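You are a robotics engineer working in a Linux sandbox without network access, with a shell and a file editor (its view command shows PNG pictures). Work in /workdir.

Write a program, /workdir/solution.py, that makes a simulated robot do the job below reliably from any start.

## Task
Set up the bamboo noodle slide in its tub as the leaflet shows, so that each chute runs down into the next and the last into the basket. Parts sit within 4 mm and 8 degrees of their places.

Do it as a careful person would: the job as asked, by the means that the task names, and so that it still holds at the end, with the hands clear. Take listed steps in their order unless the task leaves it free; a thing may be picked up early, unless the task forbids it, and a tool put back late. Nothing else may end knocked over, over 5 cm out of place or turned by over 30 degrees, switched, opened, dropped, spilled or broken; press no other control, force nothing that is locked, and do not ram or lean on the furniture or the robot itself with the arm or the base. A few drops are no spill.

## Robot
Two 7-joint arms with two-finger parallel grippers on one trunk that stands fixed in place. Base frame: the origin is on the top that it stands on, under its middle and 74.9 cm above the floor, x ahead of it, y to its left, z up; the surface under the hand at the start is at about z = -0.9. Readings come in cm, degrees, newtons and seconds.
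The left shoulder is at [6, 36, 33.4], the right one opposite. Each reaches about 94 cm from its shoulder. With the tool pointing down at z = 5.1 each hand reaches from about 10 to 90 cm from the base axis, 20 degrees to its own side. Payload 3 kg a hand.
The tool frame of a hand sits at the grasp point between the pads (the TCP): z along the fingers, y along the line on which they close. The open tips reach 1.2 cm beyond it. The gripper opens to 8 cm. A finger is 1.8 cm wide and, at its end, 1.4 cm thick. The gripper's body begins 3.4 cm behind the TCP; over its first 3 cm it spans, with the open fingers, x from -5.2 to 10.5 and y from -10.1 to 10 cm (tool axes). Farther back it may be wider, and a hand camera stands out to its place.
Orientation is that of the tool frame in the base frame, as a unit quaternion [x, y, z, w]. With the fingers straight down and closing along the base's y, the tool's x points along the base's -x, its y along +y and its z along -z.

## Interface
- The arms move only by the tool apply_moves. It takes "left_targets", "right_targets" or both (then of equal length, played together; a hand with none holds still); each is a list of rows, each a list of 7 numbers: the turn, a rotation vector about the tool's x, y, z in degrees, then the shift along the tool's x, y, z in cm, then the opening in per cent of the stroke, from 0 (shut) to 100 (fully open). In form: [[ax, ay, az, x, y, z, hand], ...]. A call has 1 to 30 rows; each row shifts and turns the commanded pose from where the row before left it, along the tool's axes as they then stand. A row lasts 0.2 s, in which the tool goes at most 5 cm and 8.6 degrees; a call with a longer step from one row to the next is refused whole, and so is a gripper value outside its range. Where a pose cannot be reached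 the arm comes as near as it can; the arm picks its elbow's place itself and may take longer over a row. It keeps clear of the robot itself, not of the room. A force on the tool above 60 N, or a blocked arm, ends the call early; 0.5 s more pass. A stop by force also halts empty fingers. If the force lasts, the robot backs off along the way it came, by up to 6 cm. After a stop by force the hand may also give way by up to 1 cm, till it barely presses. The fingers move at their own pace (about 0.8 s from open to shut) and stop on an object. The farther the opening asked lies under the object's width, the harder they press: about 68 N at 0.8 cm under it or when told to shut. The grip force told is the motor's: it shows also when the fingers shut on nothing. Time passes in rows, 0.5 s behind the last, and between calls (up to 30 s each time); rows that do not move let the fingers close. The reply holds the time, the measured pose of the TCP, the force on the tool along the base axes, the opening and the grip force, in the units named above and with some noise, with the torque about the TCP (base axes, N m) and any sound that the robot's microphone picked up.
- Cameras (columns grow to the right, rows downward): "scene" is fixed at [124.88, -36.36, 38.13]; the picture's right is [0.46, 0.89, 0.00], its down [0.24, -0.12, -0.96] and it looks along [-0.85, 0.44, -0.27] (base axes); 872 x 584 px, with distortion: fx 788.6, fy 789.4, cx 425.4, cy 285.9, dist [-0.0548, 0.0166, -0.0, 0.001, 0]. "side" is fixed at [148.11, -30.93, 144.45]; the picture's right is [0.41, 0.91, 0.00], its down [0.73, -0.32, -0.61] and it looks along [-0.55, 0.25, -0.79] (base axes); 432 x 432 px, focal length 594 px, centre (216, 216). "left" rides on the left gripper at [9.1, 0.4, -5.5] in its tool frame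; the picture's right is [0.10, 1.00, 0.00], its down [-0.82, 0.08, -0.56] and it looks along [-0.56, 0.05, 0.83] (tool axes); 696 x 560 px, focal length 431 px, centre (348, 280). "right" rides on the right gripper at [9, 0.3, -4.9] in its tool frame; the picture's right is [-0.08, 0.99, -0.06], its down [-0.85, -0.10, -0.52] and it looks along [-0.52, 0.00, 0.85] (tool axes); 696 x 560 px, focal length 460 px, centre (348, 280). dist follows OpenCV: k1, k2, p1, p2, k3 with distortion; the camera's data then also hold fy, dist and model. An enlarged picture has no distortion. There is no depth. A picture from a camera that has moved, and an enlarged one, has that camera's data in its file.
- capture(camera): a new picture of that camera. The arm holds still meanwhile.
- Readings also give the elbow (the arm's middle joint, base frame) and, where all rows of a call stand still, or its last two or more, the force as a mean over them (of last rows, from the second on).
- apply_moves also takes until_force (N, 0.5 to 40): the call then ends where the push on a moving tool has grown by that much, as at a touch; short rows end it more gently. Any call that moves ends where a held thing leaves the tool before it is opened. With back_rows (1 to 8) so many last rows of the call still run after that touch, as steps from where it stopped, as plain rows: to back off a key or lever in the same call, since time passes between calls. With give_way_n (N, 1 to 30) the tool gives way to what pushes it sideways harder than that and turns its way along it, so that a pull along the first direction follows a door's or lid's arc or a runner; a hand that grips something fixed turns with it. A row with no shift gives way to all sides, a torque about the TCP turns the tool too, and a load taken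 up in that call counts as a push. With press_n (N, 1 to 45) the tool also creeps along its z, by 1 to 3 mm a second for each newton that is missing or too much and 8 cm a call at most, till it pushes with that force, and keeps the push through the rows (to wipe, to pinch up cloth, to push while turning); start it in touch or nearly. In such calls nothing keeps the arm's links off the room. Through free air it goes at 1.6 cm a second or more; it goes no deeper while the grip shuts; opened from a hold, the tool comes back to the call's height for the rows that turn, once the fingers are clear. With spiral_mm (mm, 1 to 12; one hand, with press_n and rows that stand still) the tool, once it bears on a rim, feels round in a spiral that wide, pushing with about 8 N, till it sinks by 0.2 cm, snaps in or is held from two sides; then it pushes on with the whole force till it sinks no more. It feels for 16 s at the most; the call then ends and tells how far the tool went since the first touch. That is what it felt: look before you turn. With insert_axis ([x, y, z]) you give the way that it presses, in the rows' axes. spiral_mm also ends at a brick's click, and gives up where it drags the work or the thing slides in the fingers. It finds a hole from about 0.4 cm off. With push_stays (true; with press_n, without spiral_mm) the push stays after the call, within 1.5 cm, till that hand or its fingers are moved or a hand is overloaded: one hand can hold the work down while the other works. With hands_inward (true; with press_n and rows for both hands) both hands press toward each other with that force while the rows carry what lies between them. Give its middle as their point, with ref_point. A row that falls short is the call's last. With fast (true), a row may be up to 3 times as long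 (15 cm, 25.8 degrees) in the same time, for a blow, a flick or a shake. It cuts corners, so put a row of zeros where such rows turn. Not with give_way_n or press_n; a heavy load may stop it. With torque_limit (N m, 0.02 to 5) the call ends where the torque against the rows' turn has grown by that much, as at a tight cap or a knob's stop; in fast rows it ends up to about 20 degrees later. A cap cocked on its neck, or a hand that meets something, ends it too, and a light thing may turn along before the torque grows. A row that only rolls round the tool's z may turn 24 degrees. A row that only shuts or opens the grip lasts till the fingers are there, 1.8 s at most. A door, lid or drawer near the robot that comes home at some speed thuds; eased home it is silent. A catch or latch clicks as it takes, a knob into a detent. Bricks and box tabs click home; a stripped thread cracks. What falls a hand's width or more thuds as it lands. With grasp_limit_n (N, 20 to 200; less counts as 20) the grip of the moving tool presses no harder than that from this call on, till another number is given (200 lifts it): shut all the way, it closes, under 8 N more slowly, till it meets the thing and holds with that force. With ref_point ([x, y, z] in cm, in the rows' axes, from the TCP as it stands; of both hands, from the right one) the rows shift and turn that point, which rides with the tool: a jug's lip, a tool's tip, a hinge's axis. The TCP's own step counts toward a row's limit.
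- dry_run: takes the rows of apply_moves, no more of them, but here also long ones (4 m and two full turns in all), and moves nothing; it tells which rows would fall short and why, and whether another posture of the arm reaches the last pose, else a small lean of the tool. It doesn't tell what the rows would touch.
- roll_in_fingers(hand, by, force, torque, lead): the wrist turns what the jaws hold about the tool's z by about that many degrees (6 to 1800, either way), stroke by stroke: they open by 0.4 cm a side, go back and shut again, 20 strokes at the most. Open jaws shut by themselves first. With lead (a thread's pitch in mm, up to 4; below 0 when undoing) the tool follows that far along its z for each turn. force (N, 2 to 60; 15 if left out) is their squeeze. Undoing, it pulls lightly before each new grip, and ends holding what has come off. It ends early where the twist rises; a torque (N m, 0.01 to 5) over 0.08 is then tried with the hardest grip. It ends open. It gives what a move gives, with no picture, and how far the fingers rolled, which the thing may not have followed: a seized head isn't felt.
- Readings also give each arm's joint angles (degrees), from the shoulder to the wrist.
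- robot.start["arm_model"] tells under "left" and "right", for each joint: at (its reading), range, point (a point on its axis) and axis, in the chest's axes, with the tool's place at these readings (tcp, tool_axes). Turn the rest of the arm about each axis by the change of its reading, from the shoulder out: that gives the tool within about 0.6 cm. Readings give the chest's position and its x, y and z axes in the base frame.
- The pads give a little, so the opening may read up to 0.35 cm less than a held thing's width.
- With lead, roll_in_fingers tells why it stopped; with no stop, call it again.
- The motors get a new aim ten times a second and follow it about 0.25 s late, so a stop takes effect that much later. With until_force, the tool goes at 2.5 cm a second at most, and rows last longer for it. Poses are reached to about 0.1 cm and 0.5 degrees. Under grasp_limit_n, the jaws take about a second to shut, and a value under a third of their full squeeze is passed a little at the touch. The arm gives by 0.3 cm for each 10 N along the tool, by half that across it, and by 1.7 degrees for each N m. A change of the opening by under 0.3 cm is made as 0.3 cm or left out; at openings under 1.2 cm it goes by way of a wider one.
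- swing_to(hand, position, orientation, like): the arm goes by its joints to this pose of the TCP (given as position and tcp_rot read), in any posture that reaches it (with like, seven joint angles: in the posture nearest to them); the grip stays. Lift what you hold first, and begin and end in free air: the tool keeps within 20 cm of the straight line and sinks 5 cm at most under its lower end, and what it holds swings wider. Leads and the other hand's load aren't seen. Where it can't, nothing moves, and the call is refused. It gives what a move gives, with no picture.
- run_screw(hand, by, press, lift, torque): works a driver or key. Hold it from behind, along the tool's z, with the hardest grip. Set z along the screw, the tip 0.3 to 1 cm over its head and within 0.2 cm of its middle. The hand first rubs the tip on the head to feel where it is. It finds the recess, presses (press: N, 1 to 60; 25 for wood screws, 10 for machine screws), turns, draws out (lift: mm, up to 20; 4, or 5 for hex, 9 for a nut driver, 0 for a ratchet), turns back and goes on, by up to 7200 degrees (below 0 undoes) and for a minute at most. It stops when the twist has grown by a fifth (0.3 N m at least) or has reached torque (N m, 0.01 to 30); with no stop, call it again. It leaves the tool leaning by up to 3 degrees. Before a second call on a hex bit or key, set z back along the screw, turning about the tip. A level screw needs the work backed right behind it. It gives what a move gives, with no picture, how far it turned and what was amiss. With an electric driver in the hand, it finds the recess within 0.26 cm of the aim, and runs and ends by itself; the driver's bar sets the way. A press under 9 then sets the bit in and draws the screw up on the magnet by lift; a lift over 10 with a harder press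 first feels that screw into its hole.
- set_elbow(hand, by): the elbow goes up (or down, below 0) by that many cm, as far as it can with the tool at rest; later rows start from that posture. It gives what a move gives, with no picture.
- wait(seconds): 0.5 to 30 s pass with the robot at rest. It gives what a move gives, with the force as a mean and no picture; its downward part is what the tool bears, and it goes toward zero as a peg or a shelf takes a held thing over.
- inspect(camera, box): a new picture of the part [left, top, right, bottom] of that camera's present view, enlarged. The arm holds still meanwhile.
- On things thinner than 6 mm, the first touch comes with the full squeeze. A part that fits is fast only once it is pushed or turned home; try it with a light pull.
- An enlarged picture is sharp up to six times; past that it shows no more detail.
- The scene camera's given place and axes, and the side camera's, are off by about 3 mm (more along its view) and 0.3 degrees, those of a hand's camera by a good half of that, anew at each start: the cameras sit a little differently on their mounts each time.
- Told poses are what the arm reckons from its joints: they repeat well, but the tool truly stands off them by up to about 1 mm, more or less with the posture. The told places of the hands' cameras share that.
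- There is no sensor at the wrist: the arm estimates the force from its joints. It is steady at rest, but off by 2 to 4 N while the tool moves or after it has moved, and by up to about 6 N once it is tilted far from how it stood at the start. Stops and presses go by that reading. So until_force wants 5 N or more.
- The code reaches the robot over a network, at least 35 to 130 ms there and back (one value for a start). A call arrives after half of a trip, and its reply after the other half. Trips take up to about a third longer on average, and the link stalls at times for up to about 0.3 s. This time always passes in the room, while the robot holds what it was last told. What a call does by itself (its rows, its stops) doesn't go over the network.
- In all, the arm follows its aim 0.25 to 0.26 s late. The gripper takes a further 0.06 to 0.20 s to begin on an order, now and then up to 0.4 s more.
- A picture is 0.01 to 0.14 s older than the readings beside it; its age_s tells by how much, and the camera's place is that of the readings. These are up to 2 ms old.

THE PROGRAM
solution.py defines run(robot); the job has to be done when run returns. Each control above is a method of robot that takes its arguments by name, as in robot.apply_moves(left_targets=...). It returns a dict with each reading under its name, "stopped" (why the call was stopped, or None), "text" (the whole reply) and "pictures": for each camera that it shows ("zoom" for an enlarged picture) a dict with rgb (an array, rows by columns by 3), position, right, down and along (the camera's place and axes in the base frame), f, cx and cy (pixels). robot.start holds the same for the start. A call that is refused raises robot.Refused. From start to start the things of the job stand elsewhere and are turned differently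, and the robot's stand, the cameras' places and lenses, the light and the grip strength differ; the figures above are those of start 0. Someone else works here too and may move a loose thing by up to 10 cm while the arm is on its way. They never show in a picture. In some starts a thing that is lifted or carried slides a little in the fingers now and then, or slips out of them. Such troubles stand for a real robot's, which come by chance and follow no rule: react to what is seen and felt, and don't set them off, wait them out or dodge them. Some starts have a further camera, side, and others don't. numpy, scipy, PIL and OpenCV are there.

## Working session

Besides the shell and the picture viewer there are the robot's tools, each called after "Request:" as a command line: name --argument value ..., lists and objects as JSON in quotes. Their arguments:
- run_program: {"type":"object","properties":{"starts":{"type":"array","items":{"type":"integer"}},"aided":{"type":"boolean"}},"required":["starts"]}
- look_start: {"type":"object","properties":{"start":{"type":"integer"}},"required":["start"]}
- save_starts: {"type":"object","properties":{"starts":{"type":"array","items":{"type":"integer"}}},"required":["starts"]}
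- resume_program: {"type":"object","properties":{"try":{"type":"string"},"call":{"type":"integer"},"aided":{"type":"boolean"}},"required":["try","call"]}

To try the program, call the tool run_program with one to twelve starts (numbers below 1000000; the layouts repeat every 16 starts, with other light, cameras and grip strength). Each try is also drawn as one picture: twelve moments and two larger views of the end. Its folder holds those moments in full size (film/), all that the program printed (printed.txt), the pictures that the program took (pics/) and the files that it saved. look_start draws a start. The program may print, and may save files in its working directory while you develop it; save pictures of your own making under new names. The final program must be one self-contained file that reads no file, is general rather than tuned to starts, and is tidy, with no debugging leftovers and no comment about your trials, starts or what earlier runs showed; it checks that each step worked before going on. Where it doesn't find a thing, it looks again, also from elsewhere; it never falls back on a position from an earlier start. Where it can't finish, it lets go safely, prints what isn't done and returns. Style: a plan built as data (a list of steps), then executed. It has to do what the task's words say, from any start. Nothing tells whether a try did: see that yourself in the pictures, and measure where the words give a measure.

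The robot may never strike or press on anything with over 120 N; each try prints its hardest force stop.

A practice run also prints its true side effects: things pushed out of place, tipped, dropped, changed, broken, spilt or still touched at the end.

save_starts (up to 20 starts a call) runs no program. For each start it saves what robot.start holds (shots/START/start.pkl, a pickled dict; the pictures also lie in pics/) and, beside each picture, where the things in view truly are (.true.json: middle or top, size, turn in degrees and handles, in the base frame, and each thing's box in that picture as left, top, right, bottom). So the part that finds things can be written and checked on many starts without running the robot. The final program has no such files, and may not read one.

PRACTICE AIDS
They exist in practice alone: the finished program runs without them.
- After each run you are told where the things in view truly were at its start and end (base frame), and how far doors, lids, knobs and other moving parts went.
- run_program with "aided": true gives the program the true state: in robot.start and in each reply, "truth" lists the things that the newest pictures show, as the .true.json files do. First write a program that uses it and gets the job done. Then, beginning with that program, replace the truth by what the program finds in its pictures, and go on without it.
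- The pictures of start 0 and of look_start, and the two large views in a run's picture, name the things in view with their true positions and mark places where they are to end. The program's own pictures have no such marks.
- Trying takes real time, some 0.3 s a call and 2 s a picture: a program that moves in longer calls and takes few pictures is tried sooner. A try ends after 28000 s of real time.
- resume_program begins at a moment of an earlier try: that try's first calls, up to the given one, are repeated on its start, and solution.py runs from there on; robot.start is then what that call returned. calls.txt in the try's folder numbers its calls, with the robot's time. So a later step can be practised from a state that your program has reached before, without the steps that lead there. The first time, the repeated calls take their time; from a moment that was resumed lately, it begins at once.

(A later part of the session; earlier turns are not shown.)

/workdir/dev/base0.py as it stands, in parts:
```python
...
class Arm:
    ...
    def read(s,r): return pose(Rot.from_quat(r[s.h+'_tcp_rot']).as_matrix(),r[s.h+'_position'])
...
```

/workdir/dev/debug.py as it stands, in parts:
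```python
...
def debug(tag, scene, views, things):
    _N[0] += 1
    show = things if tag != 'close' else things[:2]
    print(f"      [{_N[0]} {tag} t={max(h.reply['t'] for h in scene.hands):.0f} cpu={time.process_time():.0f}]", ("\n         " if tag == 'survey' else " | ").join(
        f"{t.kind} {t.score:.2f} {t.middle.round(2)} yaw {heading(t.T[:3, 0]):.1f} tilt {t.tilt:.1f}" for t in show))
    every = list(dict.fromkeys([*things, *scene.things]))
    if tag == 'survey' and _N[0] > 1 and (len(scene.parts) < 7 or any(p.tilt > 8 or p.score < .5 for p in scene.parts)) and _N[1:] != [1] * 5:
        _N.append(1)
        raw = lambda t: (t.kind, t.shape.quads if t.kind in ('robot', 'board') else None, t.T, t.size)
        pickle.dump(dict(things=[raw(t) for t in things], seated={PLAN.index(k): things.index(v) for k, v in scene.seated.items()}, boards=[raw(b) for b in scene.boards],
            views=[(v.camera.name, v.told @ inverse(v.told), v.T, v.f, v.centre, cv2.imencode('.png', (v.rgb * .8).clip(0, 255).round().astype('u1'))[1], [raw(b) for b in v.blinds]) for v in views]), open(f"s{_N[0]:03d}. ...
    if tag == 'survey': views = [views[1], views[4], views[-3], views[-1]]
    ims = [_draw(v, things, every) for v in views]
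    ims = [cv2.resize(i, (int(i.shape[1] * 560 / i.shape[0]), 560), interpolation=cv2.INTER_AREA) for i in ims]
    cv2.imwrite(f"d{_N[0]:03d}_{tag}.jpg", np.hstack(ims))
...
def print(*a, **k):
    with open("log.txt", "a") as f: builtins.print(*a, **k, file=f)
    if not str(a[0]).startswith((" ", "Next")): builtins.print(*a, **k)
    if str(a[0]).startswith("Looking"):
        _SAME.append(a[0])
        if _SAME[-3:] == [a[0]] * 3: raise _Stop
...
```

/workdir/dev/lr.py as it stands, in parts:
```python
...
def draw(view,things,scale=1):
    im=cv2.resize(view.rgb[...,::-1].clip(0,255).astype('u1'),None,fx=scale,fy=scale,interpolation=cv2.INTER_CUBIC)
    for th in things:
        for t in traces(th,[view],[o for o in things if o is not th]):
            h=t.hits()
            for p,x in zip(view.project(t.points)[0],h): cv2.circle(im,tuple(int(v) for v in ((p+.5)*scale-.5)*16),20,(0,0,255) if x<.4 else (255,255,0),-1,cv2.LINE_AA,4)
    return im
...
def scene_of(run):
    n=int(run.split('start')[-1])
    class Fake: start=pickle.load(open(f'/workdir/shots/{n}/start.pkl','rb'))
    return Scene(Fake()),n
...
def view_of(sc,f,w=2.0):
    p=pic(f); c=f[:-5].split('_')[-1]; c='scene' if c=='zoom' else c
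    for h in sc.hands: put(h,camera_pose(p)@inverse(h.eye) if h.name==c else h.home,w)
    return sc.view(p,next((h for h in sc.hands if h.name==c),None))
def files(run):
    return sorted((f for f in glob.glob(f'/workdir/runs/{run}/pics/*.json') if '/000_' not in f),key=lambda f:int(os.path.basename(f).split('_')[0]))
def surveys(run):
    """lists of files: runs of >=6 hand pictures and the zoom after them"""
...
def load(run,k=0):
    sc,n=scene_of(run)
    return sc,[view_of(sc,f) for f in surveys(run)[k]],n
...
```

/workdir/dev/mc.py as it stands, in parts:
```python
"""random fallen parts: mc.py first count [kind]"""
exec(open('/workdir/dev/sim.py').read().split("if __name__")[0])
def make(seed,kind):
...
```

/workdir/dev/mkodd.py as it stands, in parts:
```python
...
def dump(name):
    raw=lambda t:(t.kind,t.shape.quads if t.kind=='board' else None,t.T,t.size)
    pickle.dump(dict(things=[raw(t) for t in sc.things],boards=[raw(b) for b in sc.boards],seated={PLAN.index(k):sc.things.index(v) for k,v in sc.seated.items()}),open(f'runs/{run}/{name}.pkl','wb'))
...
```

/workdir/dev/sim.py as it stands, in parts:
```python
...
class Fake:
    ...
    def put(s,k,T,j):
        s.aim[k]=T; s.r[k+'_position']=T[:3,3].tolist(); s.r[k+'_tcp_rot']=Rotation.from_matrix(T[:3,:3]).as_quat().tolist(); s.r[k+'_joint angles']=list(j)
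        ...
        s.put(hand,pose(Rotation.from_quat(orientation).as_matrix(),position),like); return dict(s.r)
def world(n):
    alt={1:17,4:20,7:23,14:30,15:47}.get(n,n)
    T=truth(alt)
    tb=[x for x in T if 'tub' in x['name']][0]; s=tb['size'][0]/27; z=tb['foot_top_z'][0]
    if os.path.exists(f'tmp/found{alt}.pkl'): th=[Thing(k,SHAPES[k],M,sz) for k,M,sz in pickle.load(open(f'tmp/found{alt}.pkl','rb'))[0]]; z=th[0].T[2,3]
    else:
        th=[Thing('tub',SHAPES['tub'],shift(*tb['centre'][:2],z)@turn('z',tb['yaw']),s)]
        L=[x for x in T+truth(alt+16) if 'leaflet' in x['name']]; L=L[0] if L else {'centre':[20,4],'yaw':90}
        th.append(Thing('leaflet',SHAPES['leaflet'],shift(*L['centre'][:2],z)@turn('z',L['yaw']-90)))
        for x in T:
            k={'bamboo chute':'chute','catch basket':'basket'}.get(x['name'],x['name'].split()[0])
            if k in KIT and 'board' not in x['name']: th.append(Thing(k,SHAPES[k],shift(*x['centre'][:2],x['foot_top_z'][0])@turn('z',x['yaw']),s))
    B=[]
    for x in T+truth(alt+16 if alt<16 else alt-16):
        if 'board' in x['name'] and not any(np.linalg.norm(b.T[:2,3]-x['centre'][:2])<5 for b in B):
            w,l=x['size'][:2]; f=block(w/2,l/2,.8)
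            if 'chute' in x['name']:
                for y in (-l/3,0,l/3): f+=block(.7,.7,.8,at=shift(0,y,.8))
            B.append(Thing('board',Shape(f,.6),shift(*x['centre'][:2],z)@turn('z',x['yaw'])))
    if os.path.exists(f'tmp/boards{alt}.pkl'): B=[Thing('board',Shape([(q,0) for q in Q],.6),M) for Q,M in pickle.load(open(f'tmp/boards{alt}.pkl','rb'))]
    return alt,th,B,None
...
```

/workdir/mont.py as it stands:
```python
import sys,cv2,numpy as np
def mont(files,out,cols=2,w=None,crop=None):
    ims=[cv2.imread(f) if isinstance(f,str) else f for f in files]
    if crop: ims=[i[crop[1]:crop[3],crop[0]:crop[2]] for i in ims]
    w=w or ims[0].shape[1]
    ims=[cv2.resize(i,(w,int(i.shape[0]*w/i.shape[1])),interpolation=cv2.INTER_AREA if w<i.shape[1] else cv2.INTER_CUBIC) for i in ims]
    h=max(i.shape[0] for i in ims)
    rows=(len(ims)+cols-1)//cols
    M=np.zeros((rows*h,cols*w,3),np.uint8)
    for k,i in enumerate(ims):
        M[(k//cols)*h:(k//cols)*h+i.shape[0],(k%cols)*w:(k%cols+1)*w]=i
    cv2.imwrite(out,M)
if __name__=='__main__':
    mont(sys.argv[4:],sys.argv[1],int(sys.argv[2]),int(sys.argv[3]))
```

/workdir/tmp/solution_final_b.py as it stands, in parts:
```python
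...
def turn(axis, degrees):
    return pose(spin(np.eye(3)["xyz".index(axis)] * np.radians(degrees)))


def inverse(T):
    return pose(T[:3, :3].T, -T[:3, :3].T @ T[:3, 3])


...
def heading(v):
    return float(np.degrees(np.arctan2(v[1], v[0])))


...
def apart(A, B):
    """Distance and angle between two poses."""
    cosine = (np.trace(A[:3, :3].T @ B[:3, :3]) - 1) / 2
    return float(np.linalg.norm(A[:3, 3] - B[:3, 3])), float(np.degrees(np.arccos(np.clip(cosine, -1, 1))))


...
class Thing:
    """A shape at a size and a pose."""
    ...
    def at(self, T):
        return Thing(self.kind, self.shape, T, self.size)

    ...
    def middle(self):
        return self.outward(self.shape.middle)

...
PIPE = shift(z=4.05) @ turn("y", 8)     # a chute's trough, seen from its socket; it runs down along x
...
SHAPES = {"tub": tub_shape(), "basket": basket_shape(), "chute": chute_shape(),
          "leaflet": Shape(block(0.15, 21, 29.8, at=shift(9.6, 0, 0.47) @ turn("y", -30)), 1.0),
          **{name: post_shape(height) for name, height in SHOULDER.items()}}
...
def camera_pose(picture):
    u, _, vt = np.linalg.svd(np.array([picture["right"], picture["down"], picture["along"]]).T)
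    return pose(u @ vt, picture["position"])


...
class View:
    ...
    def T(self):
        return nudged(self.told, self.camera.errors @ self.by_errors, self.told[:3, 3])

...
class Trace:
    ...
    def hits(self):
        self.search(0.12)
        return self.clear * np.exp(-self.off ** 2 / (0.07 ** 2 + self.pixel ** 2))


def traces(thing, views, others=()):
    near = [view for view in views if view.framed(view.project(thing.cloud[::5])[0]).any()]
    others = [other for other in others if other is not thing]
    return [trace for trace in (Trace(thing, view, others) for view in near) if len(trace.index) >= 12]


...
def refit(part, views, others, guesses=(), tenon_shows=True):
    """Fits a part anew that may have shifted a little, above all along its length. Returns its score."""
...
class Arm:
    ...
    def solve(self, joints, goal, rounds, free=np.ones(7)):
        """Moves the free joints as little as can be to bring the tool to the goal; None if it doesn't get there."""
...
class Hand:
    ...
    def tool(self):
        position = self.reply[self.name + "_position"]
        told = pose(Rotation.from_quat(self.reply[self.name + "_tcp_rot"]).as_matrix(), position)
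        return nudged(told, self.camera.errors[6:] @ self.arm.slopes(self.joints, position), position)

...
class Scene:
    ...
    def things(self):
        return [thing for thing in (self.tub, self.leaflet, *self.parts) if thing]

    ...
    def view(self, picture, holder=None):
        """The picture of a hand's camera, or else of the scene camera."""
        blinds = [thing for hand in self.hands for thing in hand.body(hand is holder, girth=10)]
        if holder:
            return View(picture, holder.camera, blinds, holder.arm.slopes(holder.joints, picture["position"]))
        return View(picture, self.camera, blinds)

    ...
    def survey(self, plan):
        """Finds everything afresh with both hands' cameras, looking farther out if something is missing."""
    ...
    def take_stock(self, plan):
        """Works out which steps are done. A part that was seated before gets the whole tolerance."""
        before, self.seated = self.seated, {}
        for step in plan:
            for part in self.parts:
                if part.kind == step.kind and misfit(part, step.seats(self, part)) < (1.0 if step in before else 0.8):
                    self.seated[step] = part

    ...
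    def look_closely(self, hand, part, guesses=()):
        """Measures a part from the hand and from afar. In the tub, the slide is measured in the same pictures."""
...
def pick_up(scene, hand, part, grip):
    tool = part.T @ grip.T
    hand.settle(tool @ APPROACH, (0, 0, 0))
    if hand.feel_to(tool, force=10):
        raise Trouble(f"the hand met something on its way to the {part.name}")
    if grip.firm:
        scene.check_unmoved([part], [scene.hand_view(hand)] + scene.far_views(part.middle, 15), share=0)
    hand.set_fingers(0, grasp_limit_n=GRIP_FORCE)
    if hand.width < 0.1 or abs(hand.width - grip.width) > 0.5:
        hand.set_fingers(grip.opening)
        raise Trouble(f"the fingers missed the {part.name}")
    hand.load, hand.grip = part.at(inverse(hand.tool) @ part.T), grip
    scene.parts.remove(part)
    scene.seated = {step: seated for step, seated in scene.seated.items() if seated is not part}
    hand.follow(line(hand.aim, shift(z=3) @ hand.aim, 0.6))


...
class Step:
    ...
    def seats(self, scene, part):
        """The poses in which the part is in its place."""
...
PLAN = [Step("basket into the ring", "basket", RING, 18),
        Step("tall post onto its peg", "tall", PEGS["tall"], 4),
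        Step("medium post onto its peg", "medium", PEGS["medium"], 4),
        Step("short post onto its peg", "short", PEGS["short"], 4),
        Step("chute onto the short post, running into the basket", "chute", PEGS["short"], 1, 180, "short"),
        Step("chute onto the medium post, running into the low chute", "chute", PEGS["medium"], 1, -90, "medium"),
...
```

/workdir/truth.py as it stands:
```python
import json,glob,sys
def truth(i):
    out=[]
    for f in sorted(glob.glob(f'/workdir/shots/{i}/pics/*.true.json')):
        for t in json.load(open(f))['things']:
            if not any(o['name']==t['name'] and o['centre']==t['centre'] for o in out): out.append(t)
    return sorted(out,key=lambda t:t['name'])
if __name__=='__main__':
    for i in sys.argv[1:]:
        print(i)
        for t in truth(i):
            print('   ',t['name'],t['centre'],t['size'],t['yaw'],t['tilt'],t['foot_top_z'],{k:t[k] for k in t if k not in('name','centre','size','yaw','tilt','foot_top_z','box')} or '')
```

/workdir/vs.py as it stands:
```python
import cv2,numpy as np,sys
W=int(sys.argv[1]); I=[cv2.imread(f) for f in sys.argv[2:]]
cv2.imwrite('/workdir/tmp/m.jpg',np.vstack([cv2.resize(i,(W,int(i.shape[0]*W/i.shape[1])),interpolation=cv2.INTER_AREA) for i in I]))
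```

View /workdir/runs/032_start3204/film.png

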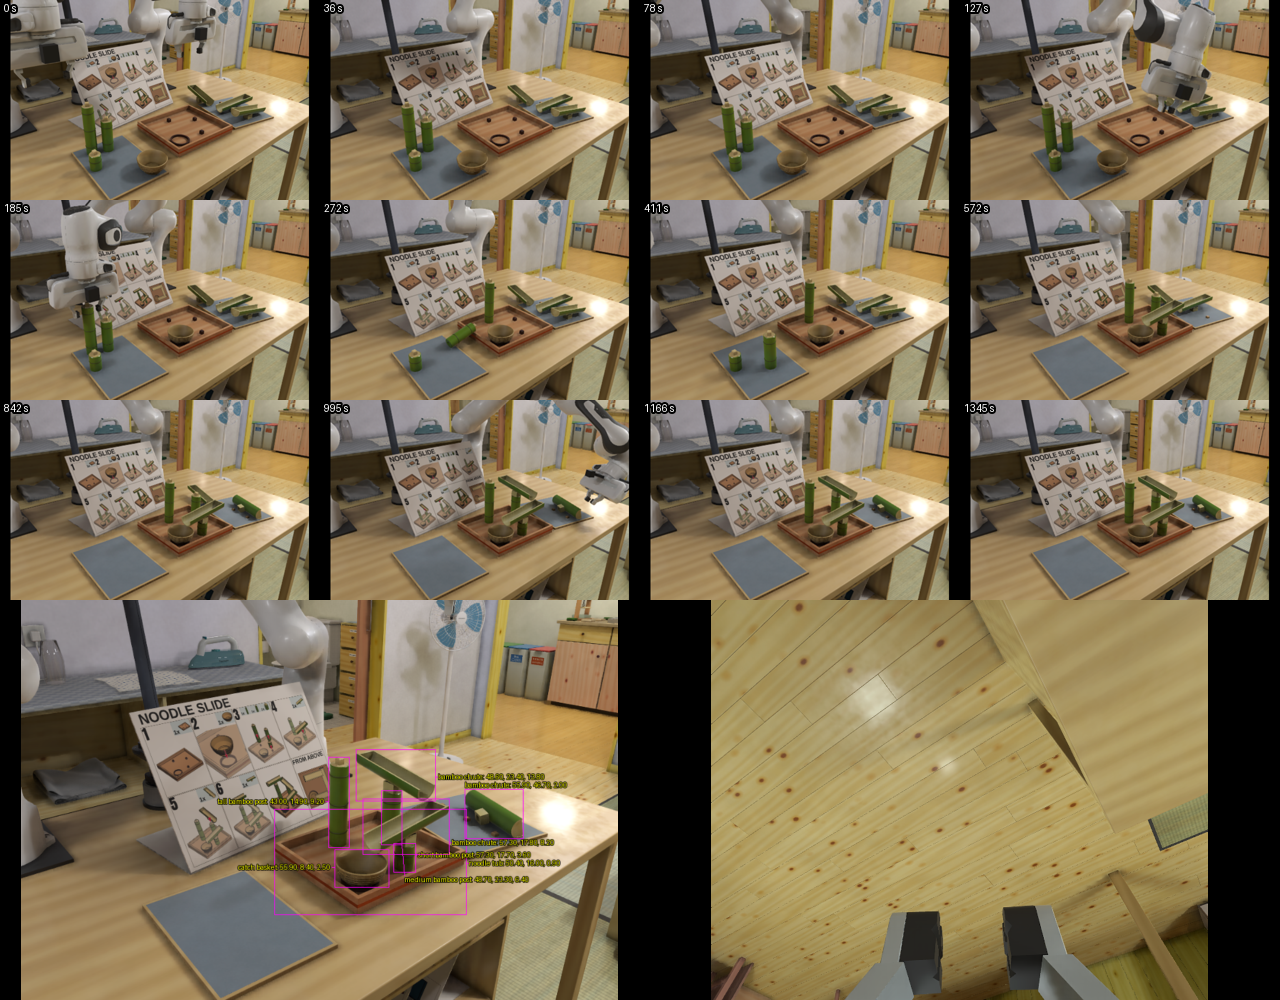

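Request:
save_starts --starts '[3204,3205]'

```text
shots/3204: start.pkl, pics/000_scene.true.json, pics/000_right.true.json, pics/000_left.true.json, pics/000_side.true.json
shots/3205: start.pkl, pics/000_scene.true.json, pics/000_right.true.json, pics/000_left.true.json, pics/000_side.true.json
```

View /workdir/tmp/m.jpg

```text
read_image /workdir/tmp/m.jpg failed: ret.returncode=1, ret.stderr=b'convert: the picture is 520x4448 pixels; each side may be at most 4096\n'
```

```bash
cd /workdir && P=runs/032_start3204/pics; python3 vs.py 1500 $P/695_left.png $P/696_zoom.png $P/702_left.png $P/703_zoom.png
```

```text
(no output)
```

View /workdir/tmp/m.jpg

```text
read_image /workdir/tmp/m.jpg failed: ret.returncode=1, ret.stderr=b'convert: the picture is 1500x4416 pixels; each side may be at most 4096\n'
```

```bash
cd /workdir && cat vs.py; python3 - <<'EOF'
import cv2,numpy as np
P='runs/032_start3204/pics/'
I=[cv2.resize(cv2.imread(P+f+'.png'),(696,560)) for f in ('695_left','696_zoom','702_left','703_zoom')]
cv2.imwrite('tmp/m.jpg',np.vstack([np.hstack(I[:2]),np.hstack(I[2:])]))
EOF
```

```text
import cv2,numpy as np,sys
W=int(sys.argv[1]); I=[cv2.imread(f) for f in sys.argv[2:]]
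cv2.imwrite('/workdir/tmp/m.jpg',np.vstack([cv2.resize(i,(W,int(i.shape[0]*W/i.shape[1])),interpolation=cv2.INTER_AREA) for i in I]))
```

View /workdir/tmp/m.jpg

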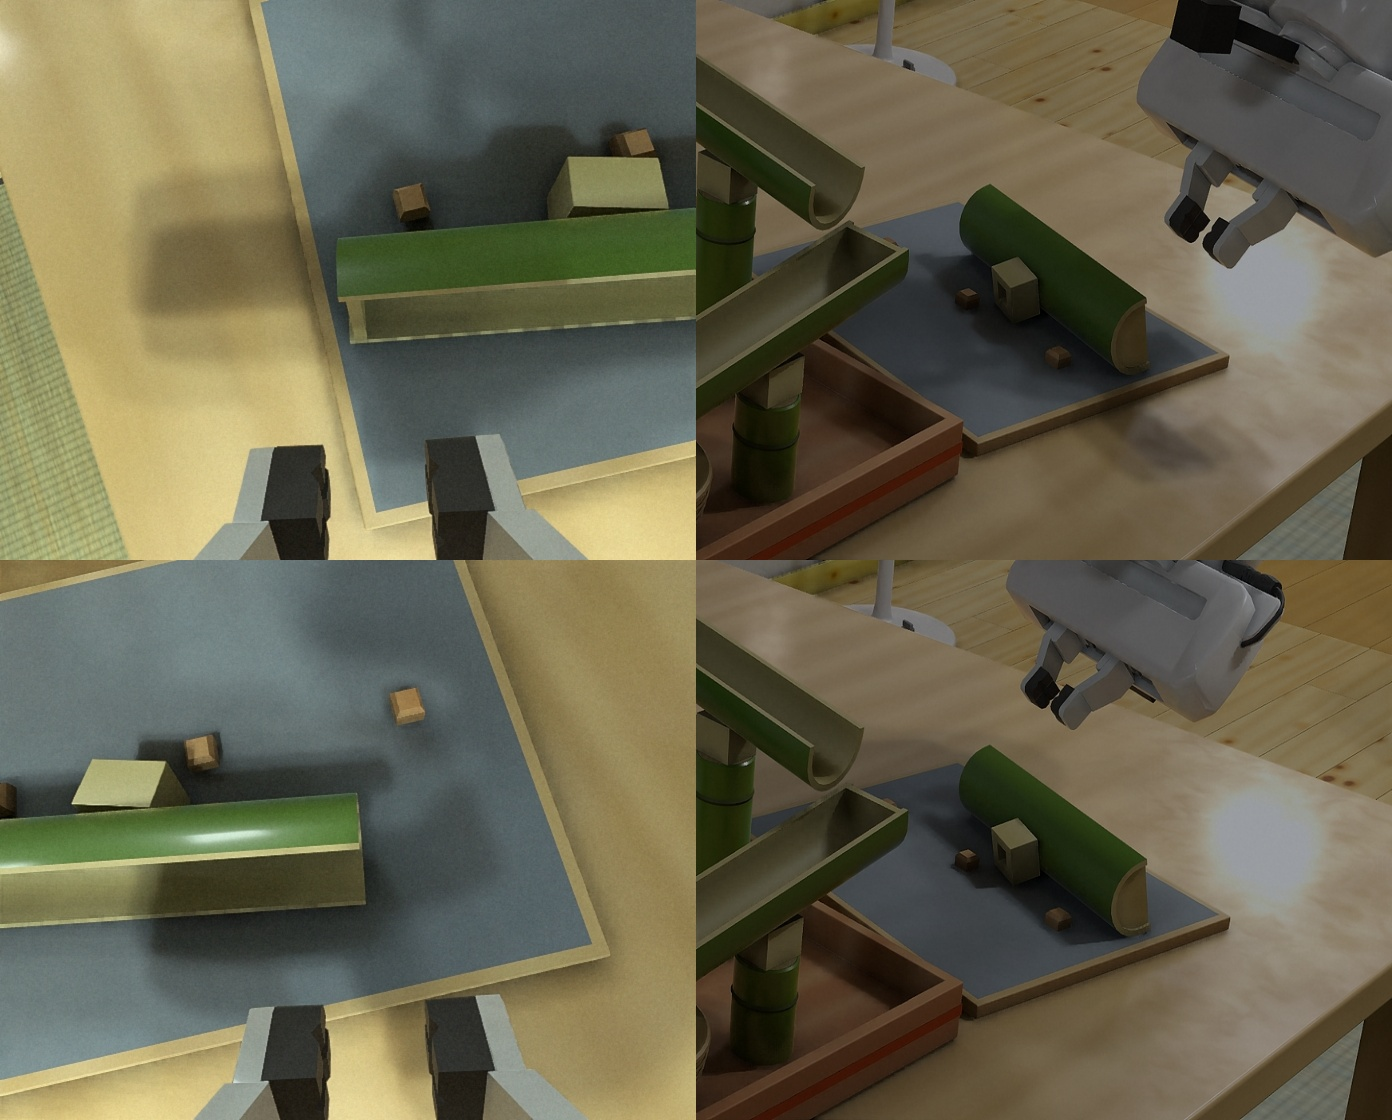

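```bash
cd /workdir && export OMP_NUM_THREADS=1 OPENBLAS_NUM_THREADS=1 && cat > dev/t3204.py <<'EOF'
exec(open('/workdir/dev/lr.py').read())
run='032_start3204'
sc,n=scene_of(run); S=surveys(run); print([len(s) for s in S])
def go(k):
    views=[view_of(sc,f) for f in S[k]]; close,far=views[:-1],views[-1:]
    sc.park=lambda h:None; todo=[close,[]]; sc.look_around=lambda p:todo.pop(0); sc.far_views=lambda *a:far
    sc.survey(PLAN)
if not os.path.exists('tmp/s3204.pkl'):
    go(0)
    for st in PLAN[:5]:
        p=max((p for p in sc.parts if p.kind==st.kind and p not in sc.slide),key=lambda p:p.middle[0]); p.T=st.seats(sc,p)[0]; sc.seated[st]=p
    go(len(S)-1)
    pickle.dump(([(t.kind,t.T,t.size) for t in sc.things],[(c.errors,c.gains) for c in [sc.camera]+[h.camera for h in sc.hands]]),open('tmp/s3204.pkl','wb'))
th,cams=pickle.load(open('tmp/s3204.pkl','rb')); sc.tub,sc.leaflet,*sc.parts=[Thing(k,SHAPES[k],T,s) for k,T,s in th]
for c,(e,g) in zip([sc.camera]+[h.camera for h in sc.hands],cams): c.errors,c.gains=e,g
sc.take_stock(PLAN); st=PLAN[5]
p=min((p for p in sc.parts if p.kind==st.kind and p not in sc.slide),key=lambda p:p.tilt); p.T=st.seats(sc,p)[0]; sc.seated[st]=p
p,=[p for p in sc.parts if p not in sc.slide]; print(p.middle,heading(p.T[:3,0]),p.tilt)
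o=[t for t in sc.things if t is not p]; ims=[]
for a in (695,702):
    V=[view_of(sc,f'runs/{run}/pics/{a}_left.json'),view_of(sc,f'runs/{run}/pics/{a+1}_zoom.json')]
    for g in (p.at(p.T),p.at(p.T@PIPE@turn('z',180)@inverse(PIPE))):
        refit(g,V,o); print(a,g.middle,'yaw %.1f tilt %.1f'%(heading(g.T[:3,0]),g.tilt),'%.2f'%g.score,[(len(t.index),round(float(np.sum(t.hits()-.4)),1)) for t in traces(g,V,o)])
        ims.append(np.hstack([cv2.resize(draw(v,[g]),(696,560)) for v in V]))
cv2.imwrite('tmp/m.jpg',np.vstack(ims[:2]))
EOF
python3 dev/t3204.py
```

```text
[13, 13, 13, 13]
[55.99 46.66  1.91] 150.52628646454951 74.63233353627133
695 [55.97 46.71  1.86] yaw 150.5 tilt 75.8 0.88 [(219, 110.2), (249, 120.6)]
695 [56.06 46.67  1.86] yaw -14.0 tilt 75.7 0.73 [(196, 78.7), (237, 74.2)]
702 [55.97 46.7   1.87] yaw 150.6 tilt 75.9 0.91 [(265, 138.2), (249, 128.6)]
702 [56.05 46.66  1.87] yaw -13.9 tilt 75.8 0.73 [(290, 108.7), (237, 84.2)]
```

View /workdir/tmp/m.jpg

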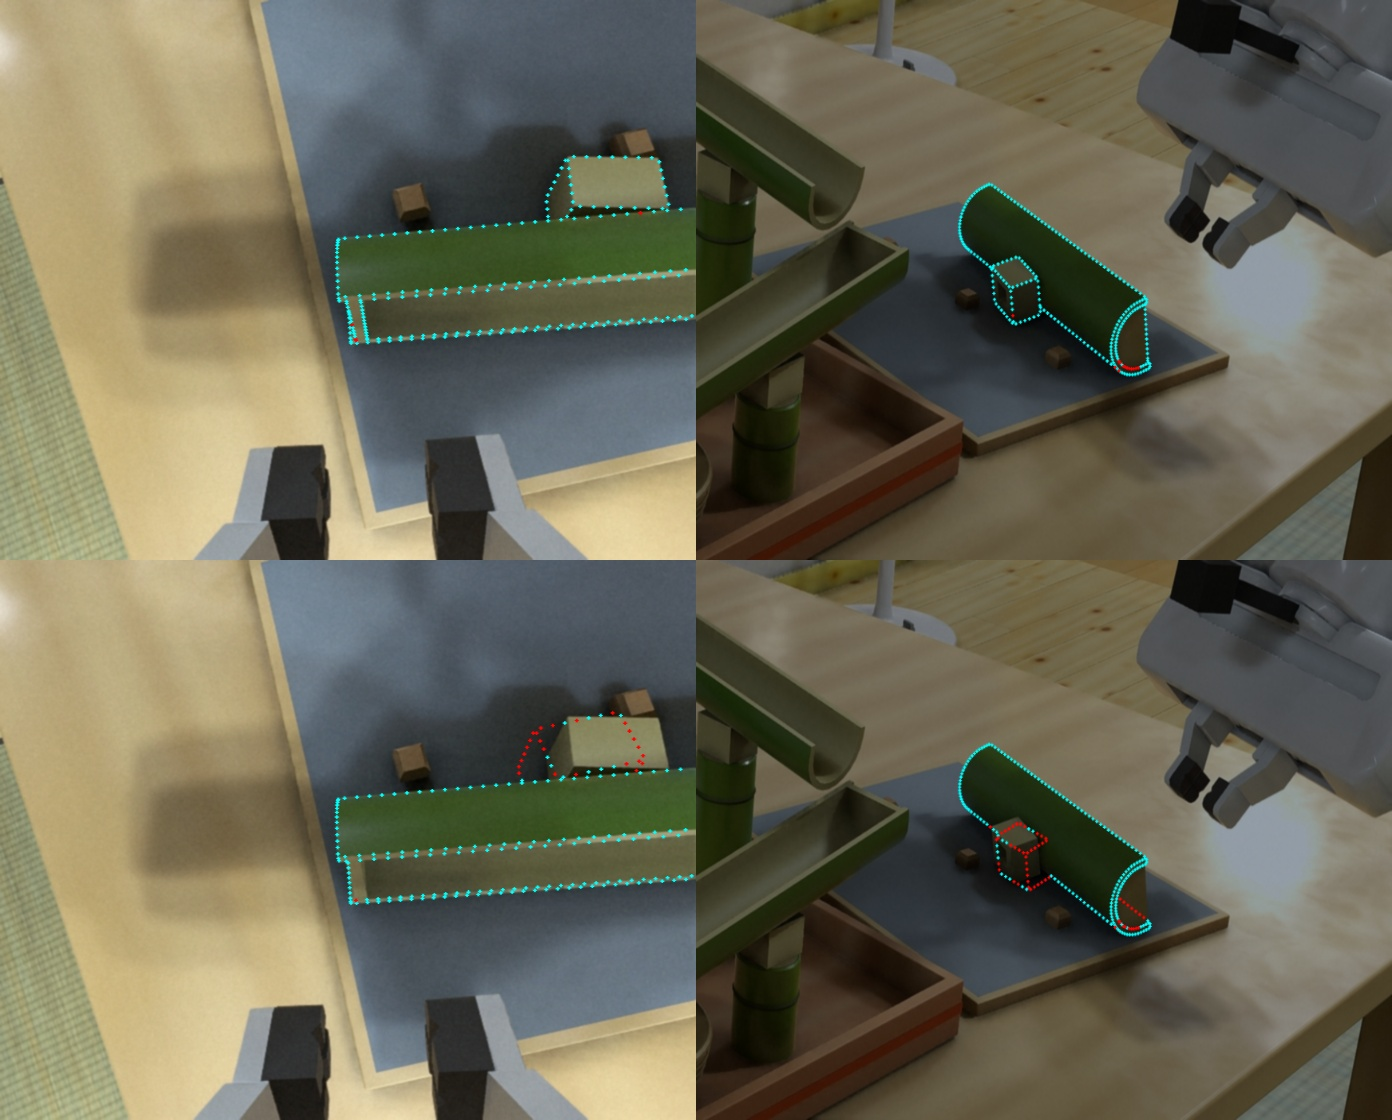

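```bash
cd /workdir && export OMP_NUM_THREADS=1 OPENBLAS_NUM_THREADS=1 && python3 - <<'EOF'
s=open('dev/t3204.py').read()
s=s[:s.index('for a in (695,702)')]+'''
F=files(run); h=sc.hands[0]
L=[i for i,f in enumerate(F) if f.endswith('left.json') and int(os.path.basename(f).split('_')[0])>480]
for i in L[:9]+L[-3:]:
    V=[view_of(sc,F[i])]; V.append(sc.view(pic(F[i+1])))
    sc.hand_view=lambda h:V[0]; sc.far_views=lambda *a:V[1:]
    if np.linalg.norm(h.tool[:3,3]-p.middle)>18: continue
    try: sc.look_closely(h,p)
    except Trouble as e: print(e)
    print(os.path.basename(F[i]),h.tool[:3,3],'->',p.middle,'yaw %.1f tilt %.1f'%(heading(p.T[:3,0]),p.tilt),'%.2f'%p.score,[len(t.index) for t in traces(p,V,o)])
'''
open('dev/t3204b.py','w').write(s)
EOF
python3 dev/t3204b.py
```

```text
[13, 13, 13, 13]
[55.99 46.66  1.91] 150.52628646454951 74.63233353627133
492_left.json [65.53 49.63  7.11] -> [55.97 46.72  1.85] yaw 150.5 tilt 75.8 0.88 [219, 249]
499_left.json [50.72 55.66  6.99] -> [55.97 46.71  1.86] yaw 150.5 tilt 75.9 0.91 [268, 249]
506_left.json [65.2  49.22  7.6 ] -> [55.98 46.7   1.86] yaw 150.5 tilt 75.8 0.87 [218, 249]
514_left.json [50.71 55.68  6.97] -> [55.97 46.71  1.86] yaw 150.5 tilt 75.9 0.92 [268, 249]
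521_left.json [65.19 49.22  7.6 ] -> [55.97 46.71  1.86] yaw 150.5 tilt 75.8 0.88 [218, 249]
528_left.json [50.65 55.64  7.04] -> [55.96 46.7   1.87] yaw 150.6 tilt 75.9 0.91 [269, 249]
536_left.json [65.11 49.18  7.61] -> [55.98 46.7   1.87] yaw 150.5 tilt 75.8 0.88 [219, 249]
543_left.json [50.65 55.61  6.98] -> [55.95 46.73  1.86] yaw 150.6 tilt 75.9 0.90 [269, 249]
688_left.json [50.57 55.65  6.97] -> [55.96 46.73  1.85] yaw 150.5 tilt 75.8 0.91 [266, 249]
695_left.json [65.05 49.2   7.47] -> [55.97 46.71  1.86] yaw 150.5 tilt 75.8 0.88 [219, 249]
702_left.json [50.56 55.63  6.95] -> [55.97 46.7   1.87] yaw 150.6 tilt 75.9 0.91 [265, 249]
```

```bash
cd /workdir; grep -c "no longer where" runs/0[123]*/printed.txt | grep -v ":0" | tr '\n' ' '; echo; grep -h "no longer where" runs/0{17,21,22}*/printed.txt | sort | uniq -c; diff <(sed -n '/^class Trace/,/^def balance_white/p' runs/022_start72/solution.py) <(sed -n '/^class Trace/,/^def balance_white/p' solution.py)
```

```text
runs/010_start38/printed.txt:6 runs/010_start45/printed.txt:12 runs/010_start46/printed.txt:3 runs/010_start63/printed.txt:1 runs/013_start45/printed.txt:2 runs/017_start52/printed.txt:1 runs/017_start56/printed.txt:7 runs/017_start57/printed.txt:5 runs/021_start66/printed.txt:1 runs/022_start72/printed.txt:1 runs/022_start73/printed.txt:1 runs/022_start74/printed.txt:1 runs/028_start112/printed.txt:1 runs/032_start3204/printed.txt:1 runs/032_start3205/printed.txt:1 
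      8 Looking again: the chute is no longer where it was.
      2 Looking again: the medium post is no longer where it was.
      4 Looking again: the short post is no longer where it was.
      1 Looking again: the tall post is no longer where it was.
      2 Looking again: the tub is no longer where it was.
37c37
<         found = offsets[:, 2:-2] + stride[:, None] * (after - before) / np.maximum(4 * here - 2 * (before + after), 1e-6)
---
>         vertex = (after - before) / np.maximum(4 * here - 2 * (before + after), 1e-6)
39c39
<         found = np.where(peak, found, 0)
---
>         found = np.where(peak, offsets[:, 2:-2] + stride[:, None] * vertex, 0)
101,103c101,103
<             slopes = [np.column_stack([*(trace.by_pose(at) * (trace.thing in group) for group, at in zip(groups, pivots)),
<                                        np.sum((trace.points - trace.thing.T[:3, 3]) * trace.across, 1),
<                                        *(trace.by_errors() * (camera is trace.view.camera) for camera in cameras)])
---
>             slopes = [np.hstack([*(trace.by_pose(at) * (trace.thing in group) for group, at in zip(groups, pivots)),
>                                  np.sum((trace.points - trace.thing.T[:3, 3]) * trace.across, 1, keepdims=True),
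>                                  *(trace.by_errors() * (camera is trace.view.camera) for camera in cameras)])
```

```bash
cd /workdir && export OMP_NUM_THREADS=1 OPENBLAS_NUM_THREADS=1 && cat > dev/replay.py <<'EOF'
"""replays a whole try from its pictures on the kinematic stand-in: replay.py RUN"""
exec(open('/workdir/dev/sim.py').read().split("def world")[0])
import json,re
R=sys.argv[1]; n=int(R.split('start')[-1])
F=sorted((f for f in glob.glob(f'runs/{R}/pics/*.json') if '/000_' not in f),key=lambda f:int(os.path.basename(f).split('_')[0]))
def pic(f):
    d=json.load(open(f)); d['rgb']=cv2.imread(f[:-5]+'.png')[...,::-1].copy(); return d
class Re(Fake):
    k=0; width=0; carrying=False
    def survey_next(s): return not any(f.endswith('zoom.json') for f in F[s.k:s.k+6])
    def next(s,name):
        f=F[s.k]; assert f.endswith(name+'.json'),(f,name); s.k+=1; p=pic(f)
        if name!='zoom':
            h=next(h for h in SC.hands if h.name==name); T=camera_pose(p)@inverse(h.eye); d=apart(T,s.aim[name])
            if d[0]>1 or d[1]>3: print('   OFF',os.path.basename(f),d); s.aim[name]=h.aim=T
            j=h.arm.solve(h.joints,T,30); aim=s.aim[name]; s.put(name,T,j); s.aim[name]=aim; h.reply=dict(s.r)
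        return {'pictures':{name:p}}
    def capture(s,camera): return s.next(camera)
    def inspect(s,camera,box): return s.next('zoom')
    def apply_moves(s,**k):
        r=Fake.apply_moves(s,**k)
        if 'grasp_limit_n' in k: s.carrying=True
        elif s.carrying:
            s.carrying=False
            if s.survey_next(): s.width=0; r['stopped']='slip'
        return r
rb=Re(n); _init=Scene.__init__; _pick=pick_up
def init(self,r):
    global SC; _init(self,r); SC=self
Scene.__init__=init
def pick_up(scene,hand,part,grip): rb.width=grip.width; _pick(scene,hand,part,grip)
def debug(tag,scene,views,things):
    print(f'      [{os.path.basename(F[rb.k-1])} {tag}]',' | '.join(f"{t.kind} {t.score:.2f} {t.middle.round(2)} yaw {heading(t.T[:3, 0]):.1f} tilt {t.tilt:.1f}" for t in (things if tag!='close' else things[:1])),'cam',np.degrees(scene.camera.errors[:3]),scene.camera.errors[3:6],flush=True)
    if tag=='moved' or things[0].tilt>30: pickle.dump((views,scene.things,things),open(f'tmp/rp_{n}_{os.path.basename(F[rb.k-1])[:3]}.pkl','wb'))
run(rb)
EOF
timeout 570 python3 dev/replay.py 032_start3204 2>&1 | grep -v -E "settle|touched|   at |in hand" | cut -c1-260 | tail -60
```

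```text
   jumps: replanning 11.958234108708515
Next: chute onto the tall post, running into the middle chute.
   reach left chute [55.9 46.8  1.9] cost 9.6 grip 489 [-7.7  0.   5.2] lean 42 open 2.0 STOPOVER
   OFF 630_left.json (0.7468209156654819, 5.810083159441791)
      [631_zoom.json close] chute 0.64 [55.92 46.7   1.97] yaw 150.0 tilt 76.0 cam [ 0.2   0.02 -0.28] [ 0.1  -0.09  0.14]
      unmoved tub 0.82      unmoved leaflet 0.86      unmoved chute 0.64      unmoved tall 0.80      unmoved basket 0.72      unmoved chute 0.78      unmoved chute 0.75
   jumps: replanning 11.958641975470009
Next: chute onto the tall post, running into the middle chute.
   reach left chute [55.9 46.7  2. ] cost 10.1 grip 566 [-7.7  0.   5.2] lean 42 open 2.0 STOPOVER
      [638_zoom.json close] chute 0.67 [55.88 46.74  1.96] yaw -13.9 tilt 75.9 cam [ 0.2   0.02 -0.28] [ 0.1  -0.09  0.14]
      unmoved tub 0.83      unmoved leaflet 0.86      unmoved chute 0.66      unmoved tall 0.80      unmoved basket 0.71      unmoved chute 0.59      unmoved chute 0.76
   jumps: replanning 11.960340091102461
Next: chute onto the tall post, running into the middle chute.
   reach left chute [55.9 46.7  2. ] cost 9.6 grip 489 [-7.7  0.   5.2] lean 42 open 2.0 STOPOVER
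      [645_zoom.json close] chute 0.63 [55.91 46.7   1.97] yaw 150.0 tilt 76.1 cam [ 0.2   0.02 -0.28] [ 0.1  -0.09  0.14]
      unmoved tub 0.81      unmoved leaflet 0.84      unmoved chute 0.63      unmoved tall 0.79      unmoved basket 0.72      unmoved chute 0.75      unmoved chute 0.75
   jumps: replanning 11.959789023988202
Next: chute onto the tall post, running into the middle chute.
   reach left chute [55.9 46.7  2. ] cost 10.1 grip 566 [-7.7  0.   5.2] lean 42 open 2.0 STOPOVER
      [653_zoom.json close] chute 0.66 [55.86 46.77  1.94] yaw -13.9 tilt 75.9 cam [ 0.2   0.02 -0.28] [ 0.1  -0.09  0.14]
      unmoved tub 0.83      unmoved leaflet 0.86      unmoved chute 0.65      unmoved tall 0.79      unmoved basket 0.70      unmoved chute 0.57      unmoved chute 0.76
   jumps: replanning 11.959044539302422
Next: chute onto the tall post, running into the middle chute.
   reach left chute [55.9 46.8  1.9] cost 9.6 grip 487 [-7.7  0.   5.2] lean 48 open 2.0 STOPOVER
      [660_zoom.json close] chute 0.65 [55.9  46.71  1.96] yaw 150.0 tilt 76.0 cam [ 0.2   0.02 -0.28] [ 0.1  -0.09  0.14]
      unmoved tub 0.82      unmoved leaflet 0.86      unmoved chute 0.63      unmoved tall 0.79      unmoved basket 0.71      unmoved chute 0.78      unmoved chute 0.75
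   jumps: replanning 11.963527931901258
Next: chute onto the tall post, running into the middle chute.
   reach left chute [55.9 46.7  2. ] cost 10.1 grip 566 [-7.7  0.   5.2] lean 42 open 2.0 STOPOVER
      [667_zoom.json close] chute 0.65 [55.86 46.76  1.95] yaw -13.9 tilt 75.9 cam [ 0.2   0.02 -0.28] [ 0.1  -0.09  0.14]
      unmoved tub 0.83      unmoved leaflet 0.86      unmoved chute 0.67      unmoved tall 0.81      unmoved basket 0.72      unmoved chute 0.57      unmoved chute 0.76
   jumps: replanning 11.96338803343233
Next: chute onto the tall post, running into the middle chute.
   reach left chute [55.9 46.8  1.9] cost 9.6 grip 489 [-7.7  0.   5.2] lean 42 open 2.0 STOPOVER
   OFF 673_left.json (0.8428138204439911, 5.631430590127585)
      [674_zoom.json close] chute 0.59 [55.92 46.71  1.96] yaw 149.9 tilt 76.1 cam [ 0.2   0.02 -0.28] [ 0.1  -0.09  0.14]
      unmoved tub 0.81      unmoved leaflet 0.86      unmoved chute 0.63      unmoved tall 0.81      unmoved basket 0.71      unmoved chute 0.73      unmoved chute 0.75
   jumps: replanning 11.955184754530888
Next: chute onto the tall post, running into the middle chute.
   reach left chute [55.9 46.7  2. ] cost 10.1 grip 566 [-7.7  0.   5.2] lean 42 open 2.0 STOPOVER
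      [682_zoom.json close] chute 0.63 [55.86 46.77  1.94] yaw -13.9 tilt 75.8 cam [ 0.2   0.02 -0.28] [ 0.1  -0.09  0.14]
      unmoved tub 0.84      unmoved leaflet 0.86      unmoved chute 0.66      unmoved tall 0.80      unmoved basket 0.71      unmoved chute 0.58      unmoved chute 0.76
   jumps: replanning 11.955123326781301
Next: chute onto the tall post, running into the middle chute.
   reach left chute [55.9 46.8  1.9] cost 9.6 grip 487 [-7.7  0.   5.2] lean 48 open 2.0 STOPOVER
      [689_zoom.json close] chute 0.59 [55.92 46.71  1.96] yaw 149.9 tilt 76.1 cam [ 0.2   0.02 -0.28] [ 0.1  -0.09  0.14]
      unmoved tub 0.82      unmoved leaflet 0.86      unmoved chute 0.64      unmoved tall 0.81      unmoved basket 0.72      unmoved chute 0.75      unmoved chute 0.75
   jumps: replanning 11.954361900934225
Next: chute onto the tall post, running into the middle chute.
   reach left chute [55.9 46.7  2. ] cost 10.1 grip 566 [-7.7  0.   5.2] lean 42 open 2.0 STOPOVER
      [696_zoom.json close] chute 0.67 [55.86 46.76  1.94] yaw -13.9 tilt 75.9 cam [ 0.2   0.02 -0.28] [ 0.1  -0.09  0.14]
      unmoved tub 0.82      unmoved leaflet 0.86      unmoved chute 0.66      unmoved tall 0.79      unmoved basket 0.70      unmoved chute 0.58      unmoved chute 0.76
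   jumps: replanning 11.954501069321585
Next: chute onto the tall post, running into the middle chute.
   reach left chute [55.9 46.8  1.9] cost 9.6 grip 489 [-7.7  0.   5.2] lean 42 open 2.0 STOPOVER
   OFF 702_left.json (0.8490326033548301, 5.6851657633208985)
      [703_zoom.json close] chute 0.63 [55.93 46.68  1.98] yaw 149.9 tilt 76.0 cam [ 0.2   0.02 -0.28] [ 0.1  -0.09  0.14]
      unmoved tub 0.82      unmoved leaflet 0.86      unmoved chute 0.64      unmoved tall 0.81      unmoved basket 0.72      unmoved chute 0.77      unmoved chute 0.75
   jumps: replanning 11.956959903310738
Not done: chute onto the tall post, running into the middle chute
```

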